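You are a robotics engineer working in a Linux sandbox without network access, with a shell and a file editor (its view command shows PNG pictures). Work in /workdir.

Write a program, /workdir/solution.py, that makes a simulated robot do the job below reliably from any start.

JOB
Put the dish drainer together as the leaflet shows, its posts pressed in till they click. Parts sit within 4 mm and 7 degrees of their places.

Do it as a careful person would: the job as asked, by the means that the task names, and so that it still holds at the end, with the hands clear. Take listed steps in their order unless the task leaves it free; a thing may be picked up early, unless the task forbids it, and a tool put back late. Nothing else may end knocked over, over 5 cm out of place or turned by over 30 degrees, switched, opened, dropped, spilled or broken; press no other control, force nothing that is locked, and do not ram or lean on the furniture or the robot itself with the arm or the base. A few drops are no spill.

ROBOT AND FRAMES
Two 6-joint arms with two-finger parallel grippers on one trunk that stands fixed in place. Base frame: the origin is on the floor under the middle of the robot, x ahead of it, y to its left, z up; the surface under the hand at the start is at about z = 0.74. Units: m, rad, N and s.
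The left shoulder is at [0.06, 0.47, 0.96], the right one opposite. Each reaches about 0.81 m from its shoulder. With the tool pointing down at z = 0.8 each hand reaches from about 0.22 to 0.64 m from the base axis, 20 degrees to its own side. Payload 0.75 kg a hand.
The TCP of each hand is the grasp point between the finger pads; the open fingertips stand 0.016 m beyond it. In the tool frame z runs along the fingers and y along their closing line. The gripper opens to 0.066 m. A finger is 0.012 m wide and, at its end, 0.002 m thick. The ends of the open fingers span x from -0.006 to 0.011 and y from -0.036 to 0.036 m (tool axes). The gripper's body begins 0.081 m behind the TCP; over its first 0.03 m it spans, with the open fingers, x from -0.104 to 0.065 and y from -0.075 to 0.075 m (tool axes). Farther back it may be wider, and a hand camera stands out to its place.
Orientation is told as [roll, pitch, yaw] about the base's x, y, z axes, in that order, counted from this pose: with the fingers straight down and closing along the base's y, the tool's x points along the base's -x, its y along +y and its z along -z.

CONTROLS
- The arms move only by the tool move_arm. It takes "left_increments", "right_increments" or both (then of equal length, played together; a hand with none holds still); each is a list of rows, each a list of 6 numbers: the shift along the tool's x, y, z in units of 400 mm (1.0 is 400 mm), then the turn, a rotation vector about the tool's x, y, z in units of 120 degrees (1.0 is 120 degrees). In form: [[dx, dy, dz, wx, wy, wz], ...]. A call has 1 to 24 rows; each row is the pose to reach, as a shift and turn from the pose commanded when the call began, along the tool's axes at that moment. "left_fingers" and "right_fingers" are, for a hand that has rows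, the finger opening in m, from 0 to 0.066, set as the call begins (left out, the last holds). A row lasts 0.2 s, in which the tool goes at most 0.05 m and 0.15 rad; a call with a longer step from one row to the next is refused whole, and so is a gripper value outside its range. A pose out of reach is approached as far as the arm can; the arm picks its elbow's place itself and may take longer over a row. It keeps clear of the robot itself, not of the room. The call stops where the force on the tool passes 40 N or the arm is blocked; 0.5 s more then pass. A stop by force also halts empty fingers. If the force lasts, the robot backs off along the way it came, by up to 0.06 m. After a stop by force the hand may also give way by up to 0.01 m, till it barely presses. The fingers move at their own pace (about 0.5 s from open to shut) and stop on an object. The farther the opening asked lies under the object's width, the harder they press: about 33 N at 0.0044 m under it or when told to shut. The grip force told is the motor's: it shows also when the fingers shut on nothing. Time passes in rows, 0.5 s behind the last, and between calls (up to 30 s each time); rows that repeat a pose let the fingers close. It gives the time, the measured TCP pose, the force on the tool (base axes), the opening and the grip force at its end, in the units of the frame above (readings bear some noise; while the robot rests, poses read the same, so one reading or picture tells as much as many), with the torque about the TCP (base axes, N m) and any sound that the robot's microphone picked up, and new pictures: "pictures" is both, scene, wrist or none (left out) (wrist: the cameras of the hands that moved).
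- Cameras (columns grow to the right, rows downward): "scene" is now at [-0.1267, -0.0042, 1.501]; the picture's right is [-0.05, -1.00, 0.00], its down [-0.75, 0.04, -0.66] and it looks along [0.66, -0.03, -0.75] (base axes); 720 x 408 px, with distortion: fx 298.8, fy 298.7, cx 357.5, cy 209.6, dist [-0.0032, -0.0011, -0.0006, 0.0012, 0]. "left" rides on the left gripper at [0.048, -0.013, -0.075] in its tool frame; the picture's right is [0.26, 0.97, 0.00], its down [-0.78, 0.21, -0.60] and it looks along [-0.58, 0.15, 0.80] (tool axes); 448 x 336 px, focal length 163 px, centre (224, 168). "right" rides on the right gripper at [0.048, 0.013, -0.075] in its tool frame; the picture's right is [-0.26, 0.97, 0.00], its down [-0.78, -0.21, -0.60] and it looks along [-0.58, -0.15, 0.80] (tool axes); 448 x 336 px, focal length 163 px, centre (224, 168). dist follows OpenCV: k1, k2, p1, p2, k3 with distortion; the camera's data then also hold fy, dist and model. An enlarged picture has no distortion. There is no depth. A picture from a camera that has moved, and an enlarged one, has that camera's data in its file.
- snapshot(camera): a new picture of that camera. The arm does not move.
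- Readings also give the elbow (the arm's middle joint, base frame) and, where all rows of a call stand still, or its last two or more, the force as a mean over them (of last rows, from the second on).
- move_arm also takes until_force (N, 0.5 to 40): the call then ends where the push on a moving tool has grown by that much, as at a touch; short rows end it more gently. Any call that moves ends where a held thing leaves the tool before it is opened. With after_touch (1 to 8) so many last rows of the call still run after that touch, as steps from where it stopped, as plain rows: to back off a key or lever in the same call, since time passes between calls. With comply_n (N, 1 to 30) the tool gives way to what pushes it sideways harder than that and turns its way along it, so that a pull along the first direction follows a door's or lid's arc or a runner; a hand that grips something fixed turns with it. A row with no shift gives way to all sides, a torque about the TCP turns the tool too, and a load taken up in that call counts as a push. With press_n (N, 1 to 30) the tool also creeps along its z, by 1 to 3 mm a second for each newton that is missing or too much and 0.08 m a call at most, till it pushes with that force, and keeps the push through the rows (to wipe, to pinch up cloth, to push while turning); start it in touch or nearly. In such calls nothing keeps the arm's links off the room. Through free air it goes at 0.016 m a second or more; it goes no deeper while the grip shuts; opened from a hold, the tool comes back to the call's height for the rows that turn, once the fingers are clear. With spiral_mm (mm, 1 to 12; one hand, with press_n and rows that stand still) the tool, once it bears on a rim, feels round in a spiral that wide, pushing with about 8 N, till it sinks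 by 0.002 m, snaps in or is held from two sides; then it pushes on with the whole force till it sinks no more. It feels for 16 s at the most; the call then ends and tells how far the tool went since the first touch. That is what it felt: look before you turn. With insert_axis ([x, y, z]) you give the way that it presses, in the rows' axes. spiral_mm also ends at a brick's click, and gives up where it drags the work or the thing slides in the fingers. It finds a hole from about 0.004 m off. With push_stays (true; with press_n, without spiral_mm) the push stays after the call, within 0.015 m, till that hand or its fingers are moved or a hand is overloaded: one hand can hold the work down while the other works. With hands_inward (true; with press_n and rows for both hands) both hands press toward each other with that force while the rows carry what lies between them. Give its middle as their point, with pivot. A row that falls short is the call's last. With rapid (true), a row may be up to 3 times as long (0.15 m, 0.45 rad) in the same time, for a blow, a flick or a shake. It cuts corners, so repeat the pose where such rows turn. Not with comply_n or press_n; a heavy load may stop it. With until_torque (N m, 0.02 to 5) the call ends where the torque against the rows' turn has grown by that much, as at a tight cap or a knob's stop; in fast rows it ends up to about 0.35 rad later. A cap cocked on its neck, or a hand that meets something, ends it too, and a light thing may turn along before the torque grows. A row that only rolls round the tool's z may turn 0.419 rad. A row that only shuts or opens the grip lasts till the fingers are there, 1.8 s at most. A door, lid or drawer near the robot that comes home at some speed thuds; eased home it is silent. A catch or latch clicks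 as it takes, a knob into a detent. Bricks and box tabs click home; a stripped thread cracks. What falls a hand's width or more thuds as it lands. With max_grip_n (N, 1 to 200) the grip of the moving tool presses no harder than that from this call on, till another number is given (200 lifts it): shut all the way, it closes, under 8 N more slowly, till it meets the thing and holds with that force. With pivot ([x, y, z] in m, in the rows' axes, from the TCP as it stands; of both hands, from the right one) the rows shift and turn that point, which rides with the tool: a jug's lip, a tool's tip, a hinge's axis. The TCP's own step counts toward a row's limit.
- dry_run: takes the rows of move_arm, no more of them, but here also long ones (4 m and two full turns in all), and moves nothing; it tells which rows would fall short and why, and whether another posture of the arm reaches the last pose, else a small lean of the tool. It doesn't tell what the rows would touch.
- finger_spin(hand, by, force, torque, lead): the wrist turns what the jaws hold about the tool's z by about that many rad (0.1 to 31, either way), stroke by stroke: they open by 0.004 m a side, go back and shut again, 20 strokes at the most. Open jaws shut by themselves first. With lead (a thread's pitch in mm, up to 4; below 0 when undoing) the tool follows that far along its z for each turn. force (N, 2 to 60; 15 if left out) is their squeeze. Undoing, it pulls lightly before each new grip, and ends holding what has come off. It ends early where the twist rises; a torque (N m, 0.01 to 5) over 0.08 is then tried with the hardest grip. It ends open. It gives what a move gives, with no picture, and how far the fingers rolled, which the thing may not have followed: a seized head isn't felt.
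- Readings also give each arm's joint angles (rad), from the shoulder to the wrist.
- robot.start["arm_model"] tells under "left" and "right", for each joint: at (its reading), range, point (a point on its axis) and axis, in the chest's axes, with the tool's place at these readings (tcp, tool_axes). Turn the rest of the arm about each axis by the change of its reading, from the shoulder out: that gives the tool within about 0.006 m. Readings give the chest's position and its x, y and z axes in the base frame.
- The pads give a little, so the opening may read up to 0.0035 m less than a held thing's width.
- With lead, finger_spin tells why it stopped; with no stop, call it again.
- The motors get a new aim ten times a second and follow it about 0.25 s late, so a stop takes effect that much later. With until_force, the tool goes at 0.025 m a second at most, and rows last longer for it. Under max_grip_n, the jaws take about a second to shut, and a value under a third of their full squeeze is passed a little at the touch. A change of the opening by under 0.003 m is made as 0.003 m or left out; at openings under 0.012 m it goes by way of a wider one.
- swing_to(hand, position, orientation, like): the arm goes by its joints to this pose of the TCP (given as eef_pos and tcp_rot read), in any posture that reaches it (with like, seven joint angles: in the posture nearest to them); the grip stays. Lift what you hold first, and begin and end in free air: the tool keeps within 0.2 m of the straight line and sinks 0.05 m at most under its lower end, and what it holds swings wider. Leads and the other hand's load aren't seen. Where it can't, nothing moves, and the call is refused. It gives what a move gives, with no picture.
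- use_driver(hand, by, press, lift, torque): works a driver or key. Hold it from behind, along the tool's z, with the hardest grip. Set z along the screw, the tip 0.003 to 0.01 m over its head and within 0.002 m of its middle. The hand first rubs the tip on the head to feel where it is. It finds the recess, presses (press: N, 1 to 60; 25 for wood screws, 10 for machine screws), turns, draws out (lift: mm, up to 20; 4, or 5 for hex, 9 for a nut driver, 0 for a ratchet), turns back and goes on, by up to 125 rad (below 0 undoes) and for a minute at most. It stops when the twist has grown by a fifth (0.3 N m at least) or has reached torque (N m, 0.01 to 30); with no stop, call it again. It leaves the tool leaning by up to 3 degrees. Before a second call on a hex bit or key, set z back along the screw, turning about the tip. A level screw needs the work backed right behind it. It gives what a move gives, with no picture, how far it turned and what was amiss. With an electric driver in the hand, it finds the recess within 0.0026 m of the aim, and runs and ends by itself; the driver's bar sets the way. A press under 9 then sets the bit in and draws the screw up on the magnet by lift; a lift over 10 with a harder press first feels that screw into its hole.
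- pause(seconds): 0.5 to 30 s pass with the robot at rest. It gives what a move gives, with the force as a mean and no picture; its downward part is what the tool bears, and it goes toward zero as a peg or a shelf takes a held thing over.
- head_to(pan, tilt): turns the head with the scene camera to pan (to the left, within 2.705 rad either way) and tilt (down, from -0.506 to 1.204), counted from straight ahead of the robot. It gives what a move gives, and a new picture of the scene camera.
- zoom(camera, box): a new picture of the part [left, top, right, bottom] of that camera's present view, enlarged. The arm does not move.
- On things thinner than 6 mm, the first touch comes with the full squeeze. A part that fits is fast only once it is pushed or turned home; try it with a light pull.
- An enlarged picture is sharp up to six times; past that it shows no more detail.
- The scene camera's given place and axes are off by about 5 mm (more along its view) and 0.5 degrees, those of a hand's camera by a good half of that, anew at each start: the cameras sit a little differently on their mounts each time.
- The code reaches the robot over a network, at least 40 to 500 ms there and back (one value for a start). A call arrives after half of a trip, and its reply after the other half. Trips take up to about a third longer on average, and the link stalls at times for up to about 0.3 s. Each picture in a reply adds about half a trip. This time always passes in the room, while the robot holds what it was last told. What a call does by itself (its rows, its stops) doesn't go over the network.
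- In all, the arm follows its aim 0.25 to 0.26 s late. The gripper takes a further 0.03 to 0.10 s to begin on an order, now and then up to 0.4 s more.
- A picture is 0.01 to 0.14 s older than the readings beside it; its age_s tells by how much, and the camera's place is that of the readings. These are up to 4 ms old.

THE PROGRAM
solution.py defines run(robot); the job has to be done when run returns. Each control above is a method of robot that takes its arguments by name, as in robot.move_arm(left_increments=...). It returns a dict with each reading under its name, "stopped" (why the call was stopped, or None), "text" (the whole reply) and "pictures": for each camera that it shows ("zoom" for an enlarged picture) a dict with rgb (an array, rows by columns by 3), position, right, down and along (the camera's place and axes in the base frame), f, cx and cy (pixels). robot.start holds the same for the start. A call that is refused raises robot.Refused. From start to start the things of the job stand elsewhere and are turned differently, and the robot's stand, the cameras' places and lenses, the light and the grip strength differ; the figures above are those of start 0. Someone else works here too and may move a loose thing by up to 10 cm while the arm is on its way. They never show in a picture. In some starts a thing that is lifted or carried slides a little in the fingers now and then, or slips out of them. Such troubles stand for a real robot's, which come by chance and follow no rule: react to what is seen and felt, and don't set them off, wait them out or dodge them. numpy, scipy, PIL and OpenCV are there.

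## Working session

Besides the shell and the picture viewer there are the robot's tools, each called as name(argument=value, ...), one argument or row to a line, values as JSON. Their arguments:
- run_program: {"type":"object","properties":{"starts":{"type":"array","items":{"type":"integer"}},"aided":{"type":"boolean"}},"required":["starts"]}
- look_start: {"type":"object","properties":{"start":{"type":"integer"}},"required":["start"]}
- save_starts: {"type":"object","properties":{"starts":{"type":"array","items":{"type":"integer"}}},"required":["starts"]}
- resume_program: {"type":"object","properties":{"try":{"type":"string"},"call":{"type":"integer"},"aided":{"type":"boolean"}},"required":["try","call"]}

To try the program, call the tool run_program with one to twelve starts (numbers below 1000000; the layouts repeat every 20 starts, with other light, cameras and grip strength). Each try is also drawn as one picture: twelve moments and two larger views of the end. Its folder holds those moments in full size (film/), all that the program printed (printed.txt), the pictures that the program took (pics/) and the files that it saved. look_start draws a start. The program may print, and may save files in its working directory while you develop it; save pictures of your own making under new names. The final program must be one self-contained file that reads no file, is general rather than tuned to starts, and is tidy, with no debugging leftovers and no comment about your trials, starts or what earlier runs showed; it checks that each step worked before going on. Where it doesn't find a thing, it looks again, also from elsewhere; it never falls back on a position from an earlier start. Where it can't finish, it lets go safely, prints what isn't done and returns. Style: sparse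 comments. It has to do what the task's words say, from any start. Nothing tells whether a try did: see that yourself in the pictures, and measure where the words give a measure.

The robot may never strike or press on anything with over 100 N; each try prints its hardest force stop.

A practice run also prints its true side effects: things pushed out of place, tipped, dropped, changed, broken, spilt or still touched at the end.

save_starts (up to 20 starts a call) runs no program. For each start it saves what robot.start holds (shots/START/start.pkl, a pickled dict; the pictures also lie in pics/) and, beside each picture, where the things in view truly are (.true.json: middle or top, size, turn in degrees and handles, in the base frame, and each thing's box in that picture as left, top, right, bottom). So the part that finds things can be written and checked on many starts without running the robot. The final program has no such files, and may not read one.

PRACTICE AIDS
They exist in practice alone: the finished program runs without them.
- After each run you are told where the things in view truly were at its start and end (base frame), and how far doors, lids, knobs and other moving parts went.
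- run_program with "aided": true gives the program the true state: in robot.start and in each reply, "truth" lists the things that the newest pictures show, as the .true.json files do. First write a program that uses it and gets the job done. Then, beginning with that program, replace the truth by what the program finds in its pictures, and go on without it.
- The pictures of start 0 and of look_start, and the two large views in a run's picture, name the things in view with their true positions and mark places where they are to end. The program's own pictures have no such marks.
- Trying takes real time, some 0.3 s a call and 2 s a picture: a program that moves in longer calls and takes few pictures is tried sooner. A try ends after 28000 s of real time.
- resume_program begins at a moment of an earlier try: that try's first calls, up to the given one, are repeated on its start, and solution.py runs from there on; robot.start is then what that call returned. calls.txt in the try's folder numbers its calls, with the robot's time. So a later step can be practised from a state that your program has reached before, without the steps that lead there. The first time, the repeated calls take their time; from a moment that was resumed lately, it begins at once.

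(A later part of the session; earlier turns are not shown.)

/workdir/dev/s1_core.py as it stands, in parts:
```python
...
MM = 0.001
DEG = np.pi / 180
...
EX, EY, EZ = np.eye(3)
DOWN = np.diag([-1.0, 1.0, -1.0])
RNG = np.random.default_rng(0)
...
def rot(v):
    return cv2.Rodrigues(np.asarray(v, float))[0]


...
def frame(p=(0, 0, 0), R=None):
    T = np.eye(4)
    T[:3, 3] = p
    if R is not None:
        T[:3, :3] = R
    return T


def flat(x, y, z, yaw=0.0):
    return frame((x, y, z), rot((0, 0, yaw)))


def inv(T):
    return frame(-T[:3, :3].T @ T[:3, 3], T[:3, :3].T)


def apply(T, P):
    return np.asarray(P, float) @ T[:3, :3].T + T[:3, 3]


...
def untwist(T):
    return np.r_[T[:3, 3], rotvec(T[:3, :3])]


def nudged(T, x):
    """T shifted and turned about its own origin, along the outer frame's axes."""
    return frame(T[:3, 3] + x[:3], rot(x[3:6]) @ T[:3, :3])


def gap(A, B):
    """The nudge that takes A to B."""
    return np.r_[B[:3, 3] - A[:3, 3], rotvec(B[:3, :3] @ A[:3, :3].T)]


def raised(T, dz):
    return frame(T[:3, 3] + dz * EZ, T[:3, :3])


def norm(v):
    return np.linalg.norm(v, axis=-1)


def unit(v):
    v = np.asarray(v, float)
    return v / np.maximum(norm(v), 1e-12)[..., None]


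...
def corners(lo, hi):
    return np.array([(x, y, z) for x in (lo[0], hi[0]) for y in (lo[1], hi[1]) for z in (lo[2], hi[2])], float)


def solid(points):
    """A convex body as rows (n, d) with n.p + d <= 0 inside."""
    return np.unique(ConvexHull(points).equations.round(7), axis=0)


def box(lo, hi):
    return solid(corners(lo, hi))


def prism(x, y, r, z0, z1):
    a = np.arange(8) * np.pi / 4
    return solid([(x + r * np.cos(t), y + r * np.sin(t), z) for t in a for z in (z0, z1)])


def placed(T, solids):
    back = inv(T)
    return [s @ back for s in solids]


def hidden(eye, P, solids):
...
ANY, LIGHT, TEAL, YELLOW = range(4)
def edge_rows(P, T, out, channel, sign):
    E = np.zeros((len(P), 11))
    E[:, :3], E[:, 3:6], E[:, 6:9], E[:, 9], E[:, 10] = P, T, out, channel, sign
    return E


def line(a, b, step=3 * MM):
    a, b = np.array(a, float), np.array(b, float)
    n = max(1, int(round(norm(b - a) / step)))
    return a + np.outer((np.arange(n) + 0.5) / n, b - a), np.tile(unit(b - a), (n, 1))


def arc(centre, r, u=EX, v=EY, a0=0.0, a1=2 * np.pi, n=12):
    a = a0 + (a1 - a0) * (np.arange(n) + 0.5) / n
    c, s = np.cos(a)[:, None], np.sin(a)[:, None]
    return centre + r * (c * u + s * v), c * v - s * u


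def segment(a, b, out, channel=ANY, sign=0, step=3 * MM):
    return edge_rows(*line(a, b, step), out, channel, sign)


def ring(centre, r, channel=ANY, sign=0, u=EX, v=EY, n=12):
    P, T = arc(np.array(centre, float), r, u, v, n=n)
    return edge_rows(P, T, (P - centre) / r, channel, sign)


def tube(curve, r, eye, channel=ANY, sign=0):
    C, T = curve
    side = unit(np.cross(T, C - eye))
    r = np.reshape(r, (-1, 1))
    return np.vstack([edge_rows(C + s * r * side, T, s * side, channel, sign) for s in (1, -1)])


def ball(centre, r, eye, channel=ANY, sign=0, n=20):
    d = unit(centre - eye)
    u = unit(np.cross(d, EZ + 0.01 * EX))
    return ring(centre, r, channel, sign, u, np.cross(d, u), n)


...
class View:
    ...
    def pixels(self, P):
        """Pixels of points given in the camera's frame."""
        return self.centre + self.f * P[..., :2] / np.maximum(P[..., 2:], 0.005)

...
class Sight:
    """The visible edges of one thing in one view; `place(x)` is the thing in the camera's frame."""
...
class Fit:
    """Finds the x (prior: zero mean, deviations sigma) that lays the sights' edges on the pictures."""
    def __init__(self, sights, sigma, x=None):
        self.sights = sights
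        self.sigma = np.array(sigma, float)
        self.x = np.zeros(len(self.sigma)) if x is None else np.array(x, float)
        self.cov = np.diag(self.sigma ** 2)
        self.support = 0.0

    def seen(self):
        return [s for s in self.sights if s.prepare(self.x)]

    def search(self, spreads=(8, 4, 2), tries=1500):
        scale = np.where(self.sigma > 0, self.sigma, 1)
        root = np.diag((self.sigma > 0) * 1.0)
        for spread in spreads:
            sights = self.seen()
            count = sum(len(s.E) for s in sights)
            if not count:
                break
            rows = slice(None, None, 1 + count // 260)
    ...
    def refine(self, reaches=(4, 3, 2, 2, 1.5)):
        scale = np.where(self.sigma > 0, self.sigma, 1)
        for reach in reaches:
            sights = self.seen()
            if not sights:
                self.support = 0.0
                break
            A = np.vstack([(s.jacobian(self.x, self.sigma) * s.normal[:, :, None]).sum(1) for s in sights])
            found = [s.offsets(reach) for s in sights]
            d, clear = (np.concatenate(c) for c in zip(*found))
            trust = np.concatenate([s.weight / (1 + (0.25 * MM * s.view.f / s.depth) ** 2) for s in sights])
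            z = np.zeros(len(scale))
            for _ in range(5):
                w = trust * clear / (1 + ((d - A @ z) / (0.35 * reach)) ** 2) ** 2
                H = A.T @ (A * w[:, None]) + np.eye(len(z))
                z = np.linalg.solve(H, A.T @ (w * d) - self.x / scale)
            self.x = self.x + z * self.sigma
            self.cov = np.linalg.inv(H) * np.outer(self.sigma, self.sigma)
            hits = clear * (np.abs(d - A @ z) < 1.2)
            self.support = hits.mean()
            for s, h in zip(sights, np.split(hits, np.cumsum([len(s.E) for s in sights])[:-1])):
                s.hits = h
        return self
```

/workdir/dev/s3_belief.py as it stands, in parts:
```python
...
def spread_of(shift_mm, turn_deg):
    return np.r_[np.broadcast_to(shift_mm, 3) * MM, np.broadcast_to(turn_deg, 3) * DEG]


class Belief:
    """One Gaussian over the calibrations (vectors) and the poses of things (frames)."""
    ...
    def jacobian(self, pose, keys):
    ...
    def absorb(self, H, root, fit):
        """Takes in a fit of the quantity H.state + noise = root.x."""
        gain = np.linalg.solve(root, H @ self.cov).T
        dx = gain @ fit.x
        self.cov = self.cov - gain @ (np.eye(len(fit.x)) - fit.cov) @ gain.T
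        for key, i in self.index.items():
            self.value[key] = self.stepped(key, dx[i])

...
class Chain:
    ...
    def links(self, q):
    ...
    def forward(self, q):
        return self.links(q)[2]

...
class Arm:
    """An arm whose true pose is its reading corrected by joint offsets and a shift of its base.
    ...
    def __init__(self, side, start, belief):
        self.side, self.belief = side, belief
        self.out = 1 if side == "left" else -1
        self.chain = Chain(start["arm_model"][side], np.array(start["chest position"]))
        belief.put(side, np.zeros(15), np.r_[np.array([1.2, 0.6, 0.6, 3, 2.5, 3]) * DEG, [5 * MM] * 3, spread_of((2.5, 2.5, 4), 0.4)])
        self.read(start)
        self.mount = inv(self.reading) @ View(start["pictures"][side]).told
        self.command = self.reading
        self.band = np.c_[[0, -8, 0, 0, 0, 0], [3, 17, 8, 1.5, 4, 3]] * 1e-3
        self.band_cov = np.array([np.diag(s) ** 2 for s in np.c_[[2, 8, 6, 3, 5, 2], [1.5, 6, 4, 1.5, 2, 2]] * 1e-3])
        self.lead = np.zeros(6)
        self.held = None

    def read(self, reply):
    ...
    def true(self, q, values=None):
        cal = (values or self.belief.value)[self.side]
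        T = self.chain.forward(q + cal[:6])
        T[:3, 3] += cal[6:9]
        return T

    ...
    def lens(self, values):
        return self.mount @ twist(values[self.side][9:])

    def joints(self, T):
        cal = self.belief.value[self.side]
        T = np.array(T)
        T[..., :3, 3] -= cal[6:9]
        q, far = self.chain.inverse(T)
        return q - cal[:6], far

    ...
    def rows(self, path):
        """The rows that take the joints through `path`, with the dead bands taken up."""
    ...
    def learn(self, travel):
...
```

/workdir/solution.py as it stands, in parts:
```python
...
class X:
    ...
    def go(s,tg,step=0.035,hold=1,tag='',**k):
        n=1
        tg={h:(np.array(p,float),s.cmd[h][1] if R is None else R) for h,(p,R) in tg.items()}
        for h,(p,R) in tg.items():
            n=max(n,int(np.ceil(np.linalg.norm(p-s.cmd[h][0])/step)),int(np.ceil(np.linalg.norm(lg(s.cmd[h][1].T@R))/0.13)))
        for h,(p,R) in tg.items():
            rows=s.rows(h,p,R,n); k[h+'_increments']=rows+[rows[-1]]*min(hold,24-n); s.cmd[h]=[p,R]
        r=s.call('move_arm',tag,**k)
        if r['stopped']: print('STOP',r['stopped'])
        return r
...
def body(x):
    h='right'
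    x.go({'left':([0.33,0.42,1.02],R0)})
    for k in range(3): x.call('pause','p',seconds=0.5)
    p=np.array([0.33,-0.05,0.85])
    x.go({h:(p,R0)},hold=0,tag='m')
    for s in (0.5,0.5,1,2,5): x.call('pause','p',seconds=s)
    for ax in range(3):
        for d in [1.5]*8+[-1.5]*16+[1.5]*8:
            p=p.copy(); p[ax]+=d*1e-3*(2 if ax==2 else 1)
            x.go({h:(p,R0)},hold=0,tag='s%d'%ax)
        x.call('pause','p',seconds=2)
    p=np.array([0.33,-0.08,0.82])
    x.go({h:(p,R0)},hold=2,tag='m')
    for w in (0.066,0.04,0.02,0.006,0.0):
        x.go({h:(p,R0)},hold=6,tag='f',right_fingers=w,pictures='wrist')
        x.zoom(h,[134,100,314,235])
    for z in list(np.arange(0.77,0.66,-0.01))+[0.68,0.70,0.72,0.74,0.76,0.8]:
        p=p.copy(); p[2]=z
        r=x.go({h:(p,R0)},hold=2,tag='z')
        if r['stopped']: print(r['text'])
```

```bash
cd /workdir/dev && cat > s2_models.py <<'E'


# ---------------------------------------------------------------- the kit
# Sizes in mm. Each thing's origin is the middle of its underside.

def mm(*v):
    return np.array(v, float) * MM


def join(curves):
    return tuple(np.vstack(c) for c in zip(*curves))


def slab(lo, hi, step=5):
    """Points on the surface of a box."""
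    axes = [np.linspace(a, b, int(np.ceil((b - a) / step)) + 1) for a, b in zip(lo, hi)]
    P = np.stack(np.meshgrid(*axes), -1).reshape(-1, 3)
    return P[((P == lo) | (P == hi)).any(1)] * MM


def column(x, y, r, z0, z1):
    return np.vstack([arc(mm(x, y, z), r * MM, n=8)[0] for z in np.linspace(z0, z1, int((z1 - z0) / 5) + 2)])


def walls(a, b, z0, z1, t, x=0.0, y=0.0):
    return [((x - a, y - b, z0), (x - a + t, y + b, z1)), ((x + a - t, y - b, z0), (x + a, y + b, z1)),
            ((x - a, y - b, z0), (x + a, y - b + t, z1)), ((x - a, y + b - t, z0), (x + a, y + b, z1))]


def box_edges(eye, lo, hi, channel, sign, step=3):
    """The outline of a box in `channel`, and its creases in any."""
    lo, hi, E = mm(*lo), mm(*hi), []
    for k in range(3):
        i, j = (k + 1) % 3, (k + 2) % 3
        for si in (-1, 1):
            for sj in (-1, 1):
                a, b, out = lo.copy(), hi.copy(), np.zeros(3)
                a[i] = b[i] = hi[i] if si > 0 else lo[i]
                a[j] = b[j] = hi[j] if sj > 0 else lo[j]
                out[i], out[j] = si, sj
                facing = int(si * (eye[i] - a[i]) > 0) + int(sj * (eye[j] - a[j]) > 0)
                if facing:
                    E.append(segment(a, b, out, *((channel, sign) if facing == 1 else (ANY, 0)), step * MM))
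    return np.vstack(E)


def frame_edges(a, b, z, channel=ANY, sign=0, x=0.0, y=0.0, trim=0.0, step=3):
    c, E = mm(x, y, z), []
    for out, along, d, half in ((EX, EY, a, b), (-EX, EY, a, b), (EY, EX, b, a), (-EY, EX, b, a)):
        mid, arm = c + out * d * MM, along * (half - trim) * MM
        E.append(segment(mid - arm, mid + arm, out, channel, sign, step * MM))
    return np.vstack(E)


class Shape:
    boxes, columns = (), ()

    def __init__(self):
        self.solids = [box(mm(*lo), mm(*hi)) for lo, hi in self.boxes]
        self.solids += [prism(*mm(x, y, r, z0, z1 - 1.2)) for x, y, r, z0, z1 in self.columns]
        self.cloud = np.vstack([slab(*b) for b in self.boxes] + [column(*c) for c in self.columns])
        self.measure()

    def measure(self):
        self.hull = self.cloud[ConvexHull(self.cloud, qhull_options="QJ").vertices]
        self.middle = (self.cloud.min(0) + self.cloud.max(0)) / 2

    def visible(self, eye):
        E = self.edges(eye)
        return E[~hidden(eye, E[:, :3], self.solids)]

G=dict(dt=2.7,df=3.,dr=4.5,da=25.,db=42.,dh=26.,ct=3.,ca=28.,cb=52.,chh=80.,cy=17.,cg=3.,cr=1.5,cx=20.,cz=76.,
  vw=24.5,vs=80.,vt=13.,vr=6.,vh=100.,vb=1.5,pr=8.,pc=103.,p0=7.,p1=6.,ps=14.,pp=4.,hr=3.,hc=16.,hz=85.,hy=45.,
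  bt=10.,ba=120.,so=7.5,sz=36.,qo=8.,qz=28.,fl=8.,fax=4.,fay=2.,fbx=-6.,fox=4.15,foy=8.65,fix=-7.,fiy=0.,fby=0.,fz=16.)

class Base(Shape):
    HOOPS = [(-144.2 + 30 * k, -31.9) for k in range(6)]
    POSTS = [(-127.2 + 84 * k, 74.1) for k in range(4)]
    PEGS, WELL, FLOOR = (55.0, -31.9), (123.1, -31.9), 8.0
    boxes = [((-163, -108, 0), (163, 108, FLOOR))] + walls(164, 109, 0, 19, 3) + walls(31.5, 55.5, FLOOR, 21.5, 2, *WELL)
    columns = ([(x, y + s, 7.3, 8, 26) for x, y in HOOPS for s in (-45, 45)] + [(x, y, 9.4, 8, 24) for x, y in POSTS]
               + [(55.0, -31.9 + s, 3, 8, 20) for s in (-24, 24)])

    def edges(self, eye):
        E = []
        for x, y, r, _, z in self.columns:
            if r > 5:
                bore, drop = (3.1, 1.0) if r < 8 else (4.5, 0.65)
                E.append(ring(mm(x, y, z - drop), bore * MM, LIGHT, 1))
            E.append(ring(mm(x, y, z), (r if r > 5 else 2.07) * MM, LIGHT, -1, n=12 if r > 5 else 6))
        for out, along, d, half in ((EX, EY, 162.5, 90), (-EX, EY, 162.5, 90), (EY, EX, 107.9, 145), (-EY, EX, 107.9, 145)):
            if eye @ out < d * MM:
                mid = out * d * MM + mm(0, 0, 18.2)
                rim = tube(line(mid - along * half * MM, mid + along * half * MM, 6 * MM), 2 * MM, eye, LIGHT, 1)
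                E.append(rim[rim[:, 6:9] @ (out + 0.3 * EZ) > 0])
        return np.vstack(E + [frame_edges(32.3, 56.35, 22.2, LIGHT, -1, *self.WELL, trim=5, step=5)])


class Hoop(Shape):
    def __init__(self):
        bends = self.wire()[0]
        self.cloud = np.vstack([bends + 3 * MM * d for d in (EX, -EX, EY, -EY, EZ)] + [mm(0, 45, 0), mm(0, -45, 0)])
        path = mm((0, -45, 0), (0, -45, 71), (0, -31, 85), (0, 31, 85), (0, 45, 71), (0, 45, 0))
        cube = corners(mm(-2, -2, -2), mm(2, 2, 2))
        self.solids = [solid(np.vstack([a + cube, b + cube])) for a, b in zip(path, path[1:])]
        self.measure()

    def wire(self):
        y, z, r = mm(G['hy'], G['hz'], G['hc'])
        parts = [line((0, r - y, z), (0, y - r, z))]
        for s in (-1, 1):
            parts += [line((0, s * y, 0.002), (0, s * y, z - r)), arc(np.array([0, s * (y - r), z - r]), r, s * EY, EZ, 0, np.pi / 2, 7)]
        return join(parts)

    def edges(self, eye):
        return tube(self.wire(), G['hr'] * MM, eye)

    def visible(self, eye):
        return self.edges(eye)


class Dish(Shape):
    boxes = walls(25, 42, 0, 26, 2.7) + [((-25, -42, 0), (25, 42, 2.5))]

    def edges(self, eye):
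        a, b, h, t = G['da'], G['db'], G['dh'], G['dt']
        return np.vstack([box_edges(eye, (-a, -b, 0), (a, b, h), YELLOW, -1), frame_edges(a - t, b - t, h)]
                         + [ring(mm(0, y, G['df']), G['dr'] * MM, YELLOW, 1) for y in (-24, 24)])


class Cup(Shape):
    boxes = walls(28, 52, 0, 80, 2.7) + [((-28, -52, 0), (28, 52, 2.5))]

    def edges(self, eye):
        a, b, h, t = G['ca'], G['cb'], G['chh'], G['ct']
        return np.vstack([box_edges(eye, (-a, -b, 0), (a, b, h), TEAL, -1), frame_edges(a - t, b - t, h)])


class Divider(Shape):
    boxes = [((-24.5, -1.5, 0), (24.5, 1.5, 79)), ((-12, -1.5, 79), (12, 1.5, 98))]

    def edges(self, eye):
        w, z, t, r, h, b = mm(G['vw'], G['vs'], G['vt'], G['vr'], G['vh'], G['vb'])
        parts = [(line((r - t, 0, h), (t - r, 0, h), 2 * MM), EZ), (line((0.005 - w, 0, 0), (w - 0.005, 0, 0)), -EZ)]
        for s in (-1, 1):
            bend = arc(np.array([s * (t - r), 0, h - r]), r, s * EX, EZ, 0, np.pi / 2, 4)
            parts += [(line((s * w, 0, 0.005), (s * w, 0, z)), s * EX), (line((s * w, 0, z), (s * t, 0, z), 2 * MM), EZ),
                      (line((s * t, 0, z), (s * t, 0, h - r), 2 * MM), s * EX), (bend, unit(bend[0] - (s * (t - r), 0, h - r)))]
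        E = np.vstack([edge_rows(P, T, out, ANY, 0) for (P, T), out in parts])
        near = 1.0 if eye[1] > 0 else -1.0
        side = np.where(((eye - E[:, :3]) * E[:, 6:9]).sum(1) > 0, -near, near)
        E[:, 1], E[:, 7] = side * b, side
        return E


class Post(Shape):
    columns = [(0, 0, 4, 0, 14), (0, 0, 6.8, 14, 98), (0, 0, 7.5, 98, 108), (0, 0, 4, 108, 111)]

    def edges(self, eye):
        shaft = line(mm(0, 0, G['ps'] + 2), mm(0, 0, 94), 3.3 * MM)
        r = G['p0'] * MM + (G['p1'] - G['p0']) * MM * np.linspace(0, 1, len(shaft[0]))
        top = ball(mm(0, 0, G['pc']), G['pr'] * MM, eye)
        pin = tube(line(mm(0, 0, 2), mm(0, 0, 12), 2 * MM), G['pp'] * MM, eye, TEAL, -1)
        return np.vstack([tube(shaft, r, eye, TEAL, -1), top[top[:, 8] > -0.55], pin])


class HoopBoard(Shape):
    PLACES = [(-90 + 36 * k, 0) for k in range(6)]
    boxes = [((-120, -120, 0), (120, 120, 10))]
    columns = [(x, s, 7.5, 10, 36) for x, _ in PLACES for s in (-45, 45)]

    def edges(self, eye):
        a = G['ba']
        E = [box_edges(eye, (-a, -a, 0), (a, a, G['bt']), YELLOW, -1, 8)]
        return np.vstack(E + [ring(mm(x, y, G['sz']), G['so'] * MM, n=8) for x, y, *_ in self.columns])


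class PostBoard(Shape):
    POSTS = [(-84 + 56 * k, 85) for k in range(4)]
    DIVIDERS = [(-88, -73), (-88, -21)]
    boxes = [((-120, -120, 0), (120, 120, 10))] + [((x - 16, y - 6, 10), (x + 16, y + 6, 24)) for x, y in DIVIDERS]
    columns = [(x, y, 8, 10, 28) for x, y in POSTS]

    def edges(self, eye):
        a = G['ba']
        return box_edges(eye, (-a, -a, 0), (a, a, G['bt']), YELLOW, -1, 8)


# ---------------------------------------------------------------- the gripper

def finger_edges(width):
    def edges(eye):
        E = []
        for s in (1, -1):
            near, far = mm(G['fax'], s * G['fay'], G['fz']) + s * width / 2 * EY, mm(G['fbx'], s * G['fby'], G['fz']) + s * width / 2 * EY
            back, inner = mm(G['fox'], s * G['foy'], -20), mm(G['fix'], s * G['fiy'], -20)
            E.append(segment(near + 0.05 * back, near + back, (1, 0.3 * s, 0), LIGHT, 1, 1.5 * MM))
            E.append(segment(far + 0.05 * inner, far + inner, -s * EY, LIGHT, 1, 1.5 * MM))
            E.append(segment(far, far + mm(9, 0, 0), (0, -s, 0.3), LIGHT, 1, 1.5 * MM))
        return np.vstack(E)
    return edges


FINGER = [np.vstack([corners(mm(-6, 0, 15), mm(6, 2, 16)), corners(mm(-16, 0, -31), mm(16, 22, -30))]),
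          corners(mm(-22, 0, -81), mm(26, 36, -30))]
HAND = [corners(mm(-104, -75, -125), mm(65, 75, -81)), corners(mm(-45, -40, -225), mm(45, 40, -125))]
FINGER_SOLIDS = {s: [solid(P * (1, s, 1)) for P in FINGER] for s in (1, -1)}
HAND_SOLIDS = [solid(P) for P in HAND]


def finger_solids(width):
    return [f for s in (1, -1) for f in placed(frame(s * width / 2 * EY), FINGER_SOLIDS[s])]


def rod(a, b, r):
    cube = corners(-r * np.ones(3), r * np.ones(3))
    return solid(np.vstack([a + cube, b + cube]))
E
cat > s4_rig.py <<'E'


# ---------------------------------------------------------------- moving and looking

class Thing:
    def __init__(self, name, shape):
        self.name, self.shape = name, shape
        self.known = False
        self.holder = None


class Rig:
    """The robot's calls, and what its pictures tell about where things are."""

    def __init__(self, robot):
        self.robot = robot
        self.belief = Belief()
        self.belief.put("scene", np.zeros(6), spread_of(7, 0.6))
        self.arms = {side: Arm(side, robot.start, self.belief) for side in ("left", "right")}
        self.scene = View(robot.start["pictures"]["scene"])
        self.things = []
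        self.heard = ""

    def take(self, reply):
        for arm in self.arms.values():
            arm.read(reply)
        self.heard += " " + " ".join(t for t in reply["text"].split("\n") if "sound" in t)
        return reply

    def follow(self, paths, hold=0, width=None, **options):
        """Takes each arm in `paths` through its list of joint angles; returns why it stopped, if it did."""
        poses = {arm: arm.rows(path) or [arm.command] for arm, path in paths.items()}
        total = max(map(len, poses.values())) + hold
        before = {arm: arm.q for arm in paths}
        for first in range(0, total, 24):
            call = dict(options)
            for arm, P in poses.items():
                P = (P + P[-1:] * total)[first:min(first + 24, total)]
                steps = [untwist(inv(arm.command) @ T) / np.repeat([0.4, 120 * DEG], 3) for T in P]
                call[arm.side + "_increments"] = np.round(steps, 7).tolist()
                if width is not None:
                    call[arm.side + "_fingers"] = float(np.clip(width, 0, 0.066))
                arm.command = P[-1]
            reply = self.take(self.robot.move_arm(**call))
            if reply["stopped"]:
                for arm in paths:
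                    arm.command, arm.lead = arm.reading, np.zeros(6)
                return reply["stopped"]
        for arm in paths:
            arm.travel = norm(arm.q - before[arm])
        return None

    def glide(self, paths, **options):
        stopped = self.follow(paths, **options)
        if not stopped:
            for arm in paths:
                arm.learn(arm.travel)
        return stopped

    @staticmethod
    def joint_line(arm, q0, q1, pace=0.035):
        x = gap(arm.chain.forward(q0), arm.chain.forward(q1))
        n = int(max(norm(x[:3]) / pace, norm(x[3:]) / 0.125, np.abs(q1 - q0).max() / 0.14)) + 1
        return [q0 + (q1 - q0) * k / n for k in range(1, n + 1)]

    def straight(self, arm, T, pace=0.02):
        x = gap(arm.pose, T)
        n = int(max(norm(x[:3]) / pace, norm(x[3:]) / 0.1)) + 1
        return list(arm.joints(np.array([nudged(arm.pose, x * k / n) for k in range(1, n + 1)]))[0])

    def miss(self, arm, T, points):
        return norm(apply(arm.pose, points) - apply(T, points)).max()

    def settle(self, arm, T, points=mm((0, 0, 0), (0, 0, 50)), within=0.8 * MM, tries=4, **options):
        """Goes straight to T in free air, and corrects till the tool's `points` are in place."""
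        for _ in range(tries):
            if self.glide({arm: self.straight(arm, T)}, **options):
                return False
            options = {}
            if self.miss(arm, T, points) < within:
                break
        return self.miss(arm, T, points) < 3 * within

    def grip(self, arm, width, rows=4, **options):
        return self.follow({arm: []}, hold=rows, width=width, **options)

    def put(self, thing, T, sigma):
        self.belief.put(thing.name, T, sigma)
        thing.known = True

    def where(self, thing, values=None):
        values = values or self.belief.value
        T = values[thing.name]
        return thing.holder.true(thing.holder.q, values) @ T if thing.holder else T

    def eye(self, camera, values=None):
        values = values or self.belief.value
        if camera == "scene":
            return nudged(self.scene.told, values["scene"])
        arm = self.arms[camera]
        return arm.true(arm.q, values) @ arm.lens(values)

    def view(self, camera, picture):
        view = View(picture)
        view.camera, view.pose = camera, self.eye(camera)
        return view

    def snapshot(self, camera):
        return self.view(camera, self.robot.snapshot(camera=camera)["pictures"][camera])

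    def zoom(self, camera, points, margin=0.02, most=5.5):
        """An enlarged picture that holds the world points, as far as the camera sees them."""
        whole = self.scene if camera == "scene" else self.arms[camera].whole
        P = apply(inv(self.eye(camera)), points)
        size = np.array([whole.w, whole.h], float)
        uv, pad = whole.pixels(P), margin * whole.f / np.maximum(P[:, 2:], 0.05)
        lo, hi = np.clip((uv - pad).min(0), 0, size), np.clip((uv + pad).max(0), 0, size)
        share = max(((hi - lo) / size).max(), 1 / most)
        if share > 0.85 and camera != "scene":
            return self.snapshot(camera)
        middle = np.clip((lo + hi) / 2, share * size / 2, size - share * size / 2)
        frame_box = np.r_[middle - share * size / 2, middle + share * size / 2]
        return self.view(camera, self.robot.zoom(camera=camera, box=frame_box.round(1).tolist())["pictures"]["zoom"])

    def robot_solids(self, camera):
        solids = []
        for side, arm in self.arms.items():
            solids += placed(arm.pose, finger_solids(arm.width) + (HAND_SOLIDS if side != camera else []))
            elbow, wrist, _ = arm.chain.links(arm.q)
            solids.append(rod(elbow, wrist, 0.035))
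        return solids

    def blockers(self, view, but):
        solids = self.robot_solids(view.camera)
        for other in self.things:
            if other.known and other is not but:
                solids += placed(self.where(other), other.shape.solids)
        return placed(inv(self.eye(view.camera)), solids)

    def prior(self, view, thing):
        """The thing in the camera's frame, its slope by the state, and the noise beside the state."""
        camera = view.camera
        if thing.holder and thing.holder.side == camera:
            def pose(values):
                return inv(thing.holder.lens(values)) @ values[thing.name]
            shake = spread_of(0.05, 0.02)
        else:
            def pose(values):
                return inv(self.eye(camera, values)) @ self.where(thing, values)
            shake = spread_of(0.1, 0.005) if camera == "scene" else spread_of(0.3, 0.08)
        T, H = self.belief.jacobian(pose, {camera, thing.name} | ({thing.holder.side} if thing.holder else set()))
        lever = np.eye(6)
        lever[:3, 3:] = np.cross(T[:3, 3], np.eye(3))
        noise = lever @ np.diag(shake ** 2) @ lever.T + np.diag(spread_of((0.2, 0.2, 0.2 + 1.5 * norm(T[:3, 3])), 0.12) ** 2)
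        return T, H, noise

    def match(self, views, thing, tries=1500):
        """Fits the thing to the views, starting from the belief; `accept` then takes the result in."""
        priors = [self.prior(view, thing) for view in views]
        H = np.vstack([p[1] for p in priors])
        S = H @ self.belief.cov @ H.T
        for k, p in enumerate(priors):
            S[6 * k:6 * k + 6, 6 * k:6 * k + 6] += p[2]
        root = np.linalg.cholesky(S)
        sights = [Sight(view, thing.shape.visible, lambda x, T=p[0], L=root[6 * k:6 * k + 6]: nudged(T, L @ x), self.blockers(view, thing))
                  for k, (view, p) in enumerate(zip(views, priors))]
        fit = Fit(sights, np.ones(len(root))).find(tries)
        fit.accept = lambda: self.belief.absorb(H, root, fit)
        return fit

    def calibrate_fingers(self, arm):
        view = self.zoom(arm.side, apply(arm.pose, mm((0, -45, 0), (0, 45, 0), (0, 0, 16))), 0.012)
        T, H = self.belief.jacobian(lambda values: inv(arm.lens(values)), [arm.side])
        root = np.linalg.cholesky(H @ self.belief.cov @ H.T + np.diag(spread_of(0.3, 0.3) ** 2))
        fit = Fit([Sight(view, finger_edges(arm.width), lambda x: nudged(T, root @ x))], np.ones(6)).find(2000)
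        if fit.support > 0.6:
            self.belief.absorb(H, root, fit)
        return fit.support > 0.6
E
python3 - <<'E'
s=open('/workdir/dev/s1_core.py').read()
s=s.replace('''    def search(self, spreads=(8, 4, 2), tries=1500):''','''    def find(self, tries=1500):
        sights = self.seen()
        if sights:
            doubt = np.median(np.concatenate([norm(norm(s.jacobian(self.x, self.sigma))) for s in sights]))
            self.search([s for s in (16, 8, 4) if s < 0.7 * doubt] + [2], tries).refine()
        return self

    def search(self, spreads, tries):''')
s=s.replace('''        self.support = 0.0

    def seen''','''        self.support, self.count = 0.0, 0

    def seen''').replace("self.support = hits.mean()","self.support, self.count = hits.mean(), len(hits)")
open('/workdir/dev/s1_core.py','w').write(s)
s=open('/workdir/dev/s3_belief.py').read()
s=s.replace('''        self.mount = inv(self.reading) @ View(start["pictures"][side]).told
''','''        self.whole = View(start["pictures"][side])
        self.mount = inv(self.reading) @ self.whole.told
''')
open('/workdir/dev/s3_belief.py','w').write(s)
E
cat > d_log.py <<'E'


import pickle
class Logged:
    def __init__(s,r): s.r=r; s.start=r.start; s.Refused=r.Refused; s.log=[('start',{},r.start,None)]; s.rig=None; s.truth=r.start.get('truth')
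    def __getattr__(s,name):
        def f(**k):
            r=getattr(s.r,name)(**k)
            if r.get('truth') and r.get('pictures'): s.truth=r['truth']
            s.log.append((name,k,r,dict(s.rig.belief.value) if s.rig else None)); return r
        return f
    def save(s): pickle.dump(s.log,open('log.pkl','wb'))
def tpose(t): return flat(*t['centre'][:2],t['foot_top_z'][0],t['yaw']*DEG)
def ori(yaw,lean=0.,az=None):
    d=yaw if az is None else az
    return rot(lean*np.array([np.sin(d),-np.cos(d),0]))@rot(yaw*EZ)@DOWN
np.set_printoptions(precision=2,suppress=True,linewidth=200)
E
cat > e4.py <<'E'
def run(robot):
    robot=Logged(robot)
    try: body(robot)
    finally: robot.save()
def body(robot):
    g=Rig(robot); robot.rig=g; Lf,Rt=g.arms['left'],g.arms['right']
    def go(a,p,R=DOWN,**k): return g.glide({a:g.joint_line(a,a.q,a.joints(frame(p,R))[0])},**k)
    go(Lf,(.33,.55,1.02));go(Rt,(.3,-.55,1.02))
    r=g.take(robot.head_to(pan=0,tilt=.95)); g.scene=View(r['pictures']['scene']); tr=r['truth']
    C=lambda n:[np.array(t['centre']) for t in tr if n in t['name']]
    base=Thing('base',Base()); g.things.append(base); g.put(base,tpose([t for t in tr if 'base' in t['name']][0]),spread_of((1,1,.2),(.05,.05,.4)))
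    def look(cam,pts=None):
        v=g.zoom(cam,apply(g.where(base),base.shape.hull)) if pts is None else g.zoom(cam,pts,.06)
        f=g.match([v],base,4000)
        if f.support>.5 and f.count>60: f.accept()
        print(cam,'%.2f %d |x| %.1f'%(f.support,f.count,norm(f.x)),g.belief.value[cam][:6]/(DEG if cam!='scene' else MM),g.belief.value[cam][6:12]*1e3)
    look('scene')
    for n,m in (('hoop',.07),('cup',.07),('dish',.05),('divider',.06),('glass post',.065)): g.zoom('scene',C(n) if n!='cup' else C('cutlery'),m)
    c=g.where(base)[:3,3]
    for a in (Lf,Rt):
        o=a.out
        go(a,(c[0]-.03,c[1]+.2*o,.97))
        print(g.calibrate_fingers(a))
        for p,R in (((-.03,.07,.15),ori(0)),((0,.05,.13),ori(-1.3*o,.5,-.8*o)),((-.02,.12,.12),ori(1.*o,.35,-2.*o)),((0,.02,.12),ori(0,.45,-.3*o))):
            go(a,c+np.array(p)*(1,o,1),R); look(a.side)
        for k in range(5):
            T=frame(c+(RNG.uniform(-.06,0),o*RNG.uniform(.04,.12),.1),ori(0,.2)); errs=[]
            go(a,T[:3,3]+.04*EZ,T[:3,:3])
            for i in range(4):
                g.glide({a:g.straight(a,T)}); errs.append((apply(a.pose,mm(0,0,80))-apply(T,mm(0,0,80)))*1e3)
            g.glide({a:g.straight(a,raised(T,-.02),.005)}); errs.append((apply(a.pose,mm(0,0,80))-apply(raised(T,-.02),mm(0,0,80)))*1e3)
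            print(' '.join(str(e.round(1)) for e in errs),(a.band.T*1e3).round(0).tolist())
        go(a,(c[0]-.03,c[1]+.1*o,.97))
        if o>0: targets=[(C('plate hoop')[i],.1,y,l) for i,y,l in ((1,0,0),(4,-.9,.5),(2,.8,.5),(3,-1.5,.6))]
        else: targets=[(C('cutlery')[0],.1,0,0),(C('cutlery')[0],.08,1.2,.3),(C('cutlery')[0],.08,-.6,.3),(C('dish')[0],.14,0,0),(C('dish')[0],.14,1.3,.3),(C('divider')[0],.1,0,.5),(C('divider')[1],.1,1.2,.4),(C('glass post')[1],.1,0,.6),(C('glass post')[2],.1,1.,.5)]
        for p,dz,y,l in targets:
            go(a,np.r_[p[:2],.96],ori(y,l)); go(a,p+dz*EZ,ori(y,l)); g.snapshot(a.side); g.zoom(a.side,[p],.055)
            go(a,np.r_[p[:2],.96],ori(y,l))
        if o<0:
            for y in (0,1.57):
                go(a,(.3,-.1,1.05),ori(y)); g.zoom('scene',[a.pose[:3,3]+.1*EZ],.15)
        go(a,(.3,.55*o,1.02))
E
cat s1_core.py s2_models.py s3_belief.py s4_rig.py d_log.py e4.py > ../solution.py; cd ..; python3 -c "
import solution as s
for c in (s.Base,s.Hoop,s.Dish,s.Cup,s.Divider,s.Post,s.HoopBoard,s.PostBoard):
    m=c(); print(c.__name__,len(m.cloud),len(m.hull),len(m.visible(s.np.array([.2,-.3,.5]))))"
```

```text
Base 9802 155 538
Hoop 387 116 154
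Dish 1208 93 264
Cup 2952 133 343
Divider 434 63 103
Post 224 50 47
HoopBoard 5666 115 279
PostBoard 5362 116 183
```

run_program(
  starts=[14],
  aided=true,
)

```text
start 14: the program ran to its end; ended at 201 s after 162 calls; force stops 0; side effects: none; picture: runs/007_start14/film.png
truly, at the start (base frame, m): drainer base middle [0.43, 0.015, 0.753], turned -90.0 degrees; plate hoop middle [0.393, 0.427, 0.794], turned -97.0 degrees; plate hoop middle [0.389, 0.391, 0.794], turned -97.0 degrees; plate hoop middle [0.384, 0.355, 0.794], turned -97.0 degrees; plate hoop middle [0.38, 0.319, 0.794], turned -97.0 degrees; plate hoop middle [0.376, 0.284, 0.794], turned -97.0 degrees; plate hoop middle [0.371, 0.248, 0.794], turned -97.0 degrees; teal cutlery cup middle [0.324, -0.407, 0.79], turned -102.0 degrees; cup divider middle [0.399, -0.217, 0.8], turned -89.0 degrees; cup divider middle [0.347, -0.218, 0.8], turned -89.0 degrees; yellow sponge dish middle [0.43, -0.308, 0.763], turned 8.0 degrees; teal glass post middle [0.504, -0.218, 0.807], turned -89.0 degrees; teal glass post middle [0.505, -0.274, 0.807], turned -89.0 degrees; teal glass post middle [0.506, -0.33, 0.807], turned -89.0 degrees; teal glass post middle [0.507, -0.386, 0.807], turned -89.0 degrees; hoop board middle [0.382, 0.337, 0.758], turned -97.0 degrees
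truly, at the end (base frame, m): drainer base middle [0.43, 0.015, 0.753], turned -90.0 degrees; plate hoop middle [0.393, 0.427, 0.794], turned -97.0 degrees; plate hoop middle [0.389, 0.391, 0.794], turned -97.0 degrees; plate hoop middle [0.384, 0.355, 0.794], turned -97.0 degrees; plate hoop middle [0.38, 0.319, 0.794], turned -97.0 degrees; plate hoop middle [0.376, 0.284, 0.794], turned -97.0 degrees; plate hoop middle [0.371, 0.248, 0.794], turned -97.0 degrees; teal cutlery cup middle [0.324, -0.407, 0.79], turned -102.0 degrees; cup divider middle [0.399, -0.217, 0.8], turned -89.0 degrees; cup divider middle [0.347, -0.218, 0.8], turned -89.0 degrees; yellow sponge dish middle [0.43, -0.308, 0.763], turned 8.0 degrees; teal glass post middle [0.504, -0.218, 0.807], turned -89.0 degrees; teal glass post middle [0.505, -0.274, 0.807], turned -89.0 degrees; teal glass post middle [0.506, -0.33, 0.807], turned -89.0 degrees; teal glass post middle [0.507, -0.386, 0.807], turned -89.0 degrees; folded teal t-shirt middle [0.405, -0.755, 0.771], turned -89.0 degrees
scene 0.83 568 |x| 1.1 [ 0.33 -5.84 -0.83 -5.69  0.43 -2.55] []
True
left 0.92 436 |x| 1.7 [ 0.05 -0.25  0.04  2.31 -1.27 -1.99] [-3.23  4.43 -0.03 -1.3   1.77  4.35]
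left 0.86 296 |x| 4.4 [-1.39 -0.26  0.32  2.92 -1.62 -4.16] [-9.03 -1.14  0.33 -1.77  1.12  3.86]
left 0.88 357 |x| 3.8 [-1.23 -0.74  0.28  3.05 -0.95 -4.08] [-6.24 -1.81 -3.52 -1.93  0.77  3.59]
left 0.88 335 |x| 4.6 [-0.53 -0.68  0.37  2.64 -1.62 -2.98] [-4.09  2.3  -3.26 -1.75  1.39  3.19]
[ 4.7 -2.9  3.5] [-0.4  1.5  0.4] [ 0.2 -0.7  0.2] [-0.   0.  -0.1] [ 0.2 -1.   0.6] [[-2.0, -6.0, -2.0, 4.0, 0.0, -5.0], [2.0, 18.0, 5.0, 0.0, 4.0, 0.0]]
[ 0.4 -1.6  1.9] [-0.6  1.3 -1.8] [ 0.6 -0.3  1.6] [ 1.7 -2.7  1.6] [ 1.  -1.9  1. ] [[-1.0, -13.0, 4.0, 4.0, -2.0, -4.0], [3.0, 19.0, 6.0, 0.0, 5.0, 0.0]]
[ 1.6 -1.7  3.2] [ 0.2  1.5 -1.1] [-1.5  1.4 -1.5] [-1.8  0.4 -1.3] [ 0.9 -2.7  0.7] [[-3.0, -4.0, -1.0, 3.0, -1.0, -5.0], [5.0, 16.0, 4.0, 2.0, 7.0, 2.0]]
[ 1.  -1.5  1.6] [-0.2 -0.7 -1. ] [-1.9  1.1 -2.9] [-0.8  1.9 -1.3] [ 0.6  1.5 -0.3] [[-2.0, -9.0, 3.0, 1.0, -6.0, 2.0], [4.0, 18.0, 7.0, 2.0, 7.0, 3.0]]
[ 0.7 -1.2  0.8] [-0.4 -0.6 -1. ] [-0.2 -0.4 -1.3] [2.6 0.5 1.2] [-1.   0.7  0.4] [[-1.0, -11.0, 3.0, 0.0, -2.0, 2.0], [4.0, 22.0, 5.0, 1.0, 4.0, 1.0]]
False
right 0.92 434 |x| 1.5 [ 0.73 -0.2  -0.06 -0.05 -1.41  2.24] [-3.33 -0.93  0.22 -0.44 -0.56 -1.26]
right 0.84 392 |x| 1.5 [ 0.37 -0.23 -0.07 -0.25 -1.81  1.81] [-5.66  0.21 -0.31 -0.21 -1.24 -2.34]
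right 0.83 206 |x| 1.3 [ 0.43 -0.19  0.06 -0.24 -1.94  1.86] [-5.27  0.39 -0.49 -0.53 -0.43 -2.85]
right 0.87 362 |x| 1.1 [ 0.49 -0.26  0.07 -0.37 -1.94  1.99] [-5.18  0.07 -0.22 -0.27 -0.95 -2.33]
[1.8 3.8 6.4] [ 1.  -1.  -0.1] [ 0.5 -1.5 -0.9] [ 0.9  2.6 -0.5] [ 0.8 -0.1  0.3] [[-0.0, -7.0, 5.0, 1.0, 1.0, 1.0], [2.0, 19.0, 3.0, 4.0, 8.0, 5.0]]
[ 0.7 -3.  -1.2] [1.3 0.  0.1] [-0.8 -0.3 -0.8] [-1.5 -0.2 -1.1] [ 1.4  1.4 -0.8] [[-0.0, -11.0, -1.0, -0.0, -0.0, 1.0], [3.0, 17.0, 12.0, 5.0, 9.0, 7.0]]
[2.9 2.3 5. ] [-1.5  0.2  0. ] [-0.1  0.3  0.6] [0.5 0.6 0.3] [2.1 2.1 1. ] [[1.0, -5.0, -9.0, -0.0, 6.0, -1.0], [4.0, 19.0, 11.0, 2.0, 8.0, 5.0]]
[-1.2 -1.   0.5] [-1.5 -0.5 -2.9] [0.6 5.  2.1] [-0.3 -1.2 -0.4] [ 2.   1.1 -0.7] [[1.0, -11.0, 4.0, 2.0, -5.0, -2.0], [4.0, 18.0, 9.0, 4.0, 6.0, 4.0]]
[ 1.7 -0.2 -0.2] [-0.1  0.  -0.9] [-1.1  0.3 -1.6] [ 0.1 -0.2 -1.7] [0.4 0.5 1.2] [[2.0, -10.0, 3.0, -2.0, -1.0, 4.0], [4.0, 19.0, 7.0, 3.0, 3.0, 4.0]]
```

```bash
cd /workdir; ls; ls dev runs pics | head -120; wc -l dev/*.py
```

```text
dev
pics
runs
shots
solution.py
start0
dev:
cal1.pkl
d_log.py
e1.py
e2.py
e3.py
e4.py
kin0.py
m0.py
s1_core.py
s2_models.py
s3_belief.py
s4_rig.py
t1.py
t2.py
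t3.py
t4.py
t5.py
t6.py
t7.py
t8.py
t9.py
u.py
x_lib.py

pics:
a.png
b.png
m0.png
m12.png
m18.png
m6.png

runs:
002_start1
003_start3
004_start3
005_start14
005_start2
006_start10
007_start14
   17 dev/d_log.py
   31 dev/e1.py
   24 dev/e2.py
   25 dev/e3.py
   42 dev/e4.py
   20 dev/kin0.py
   25 dev/m0.py
  392 dev/s1_core.py
  217 dev/s2_models.py
  208 dev/s3_belief.py
  178 dev/s4_rig.py
   18 dev/t1.py
   19 dev/t2.py
   28 dev/t3.py
    6 dev/t4.py
   26 dev/t5.py
   16 dev/t6.py
   14 dev/t7.py
   29 dev/t8.py
   11 dev/t9.py
   62 dev/u.py
   40 dev/x_lib.py
 1448 total
```

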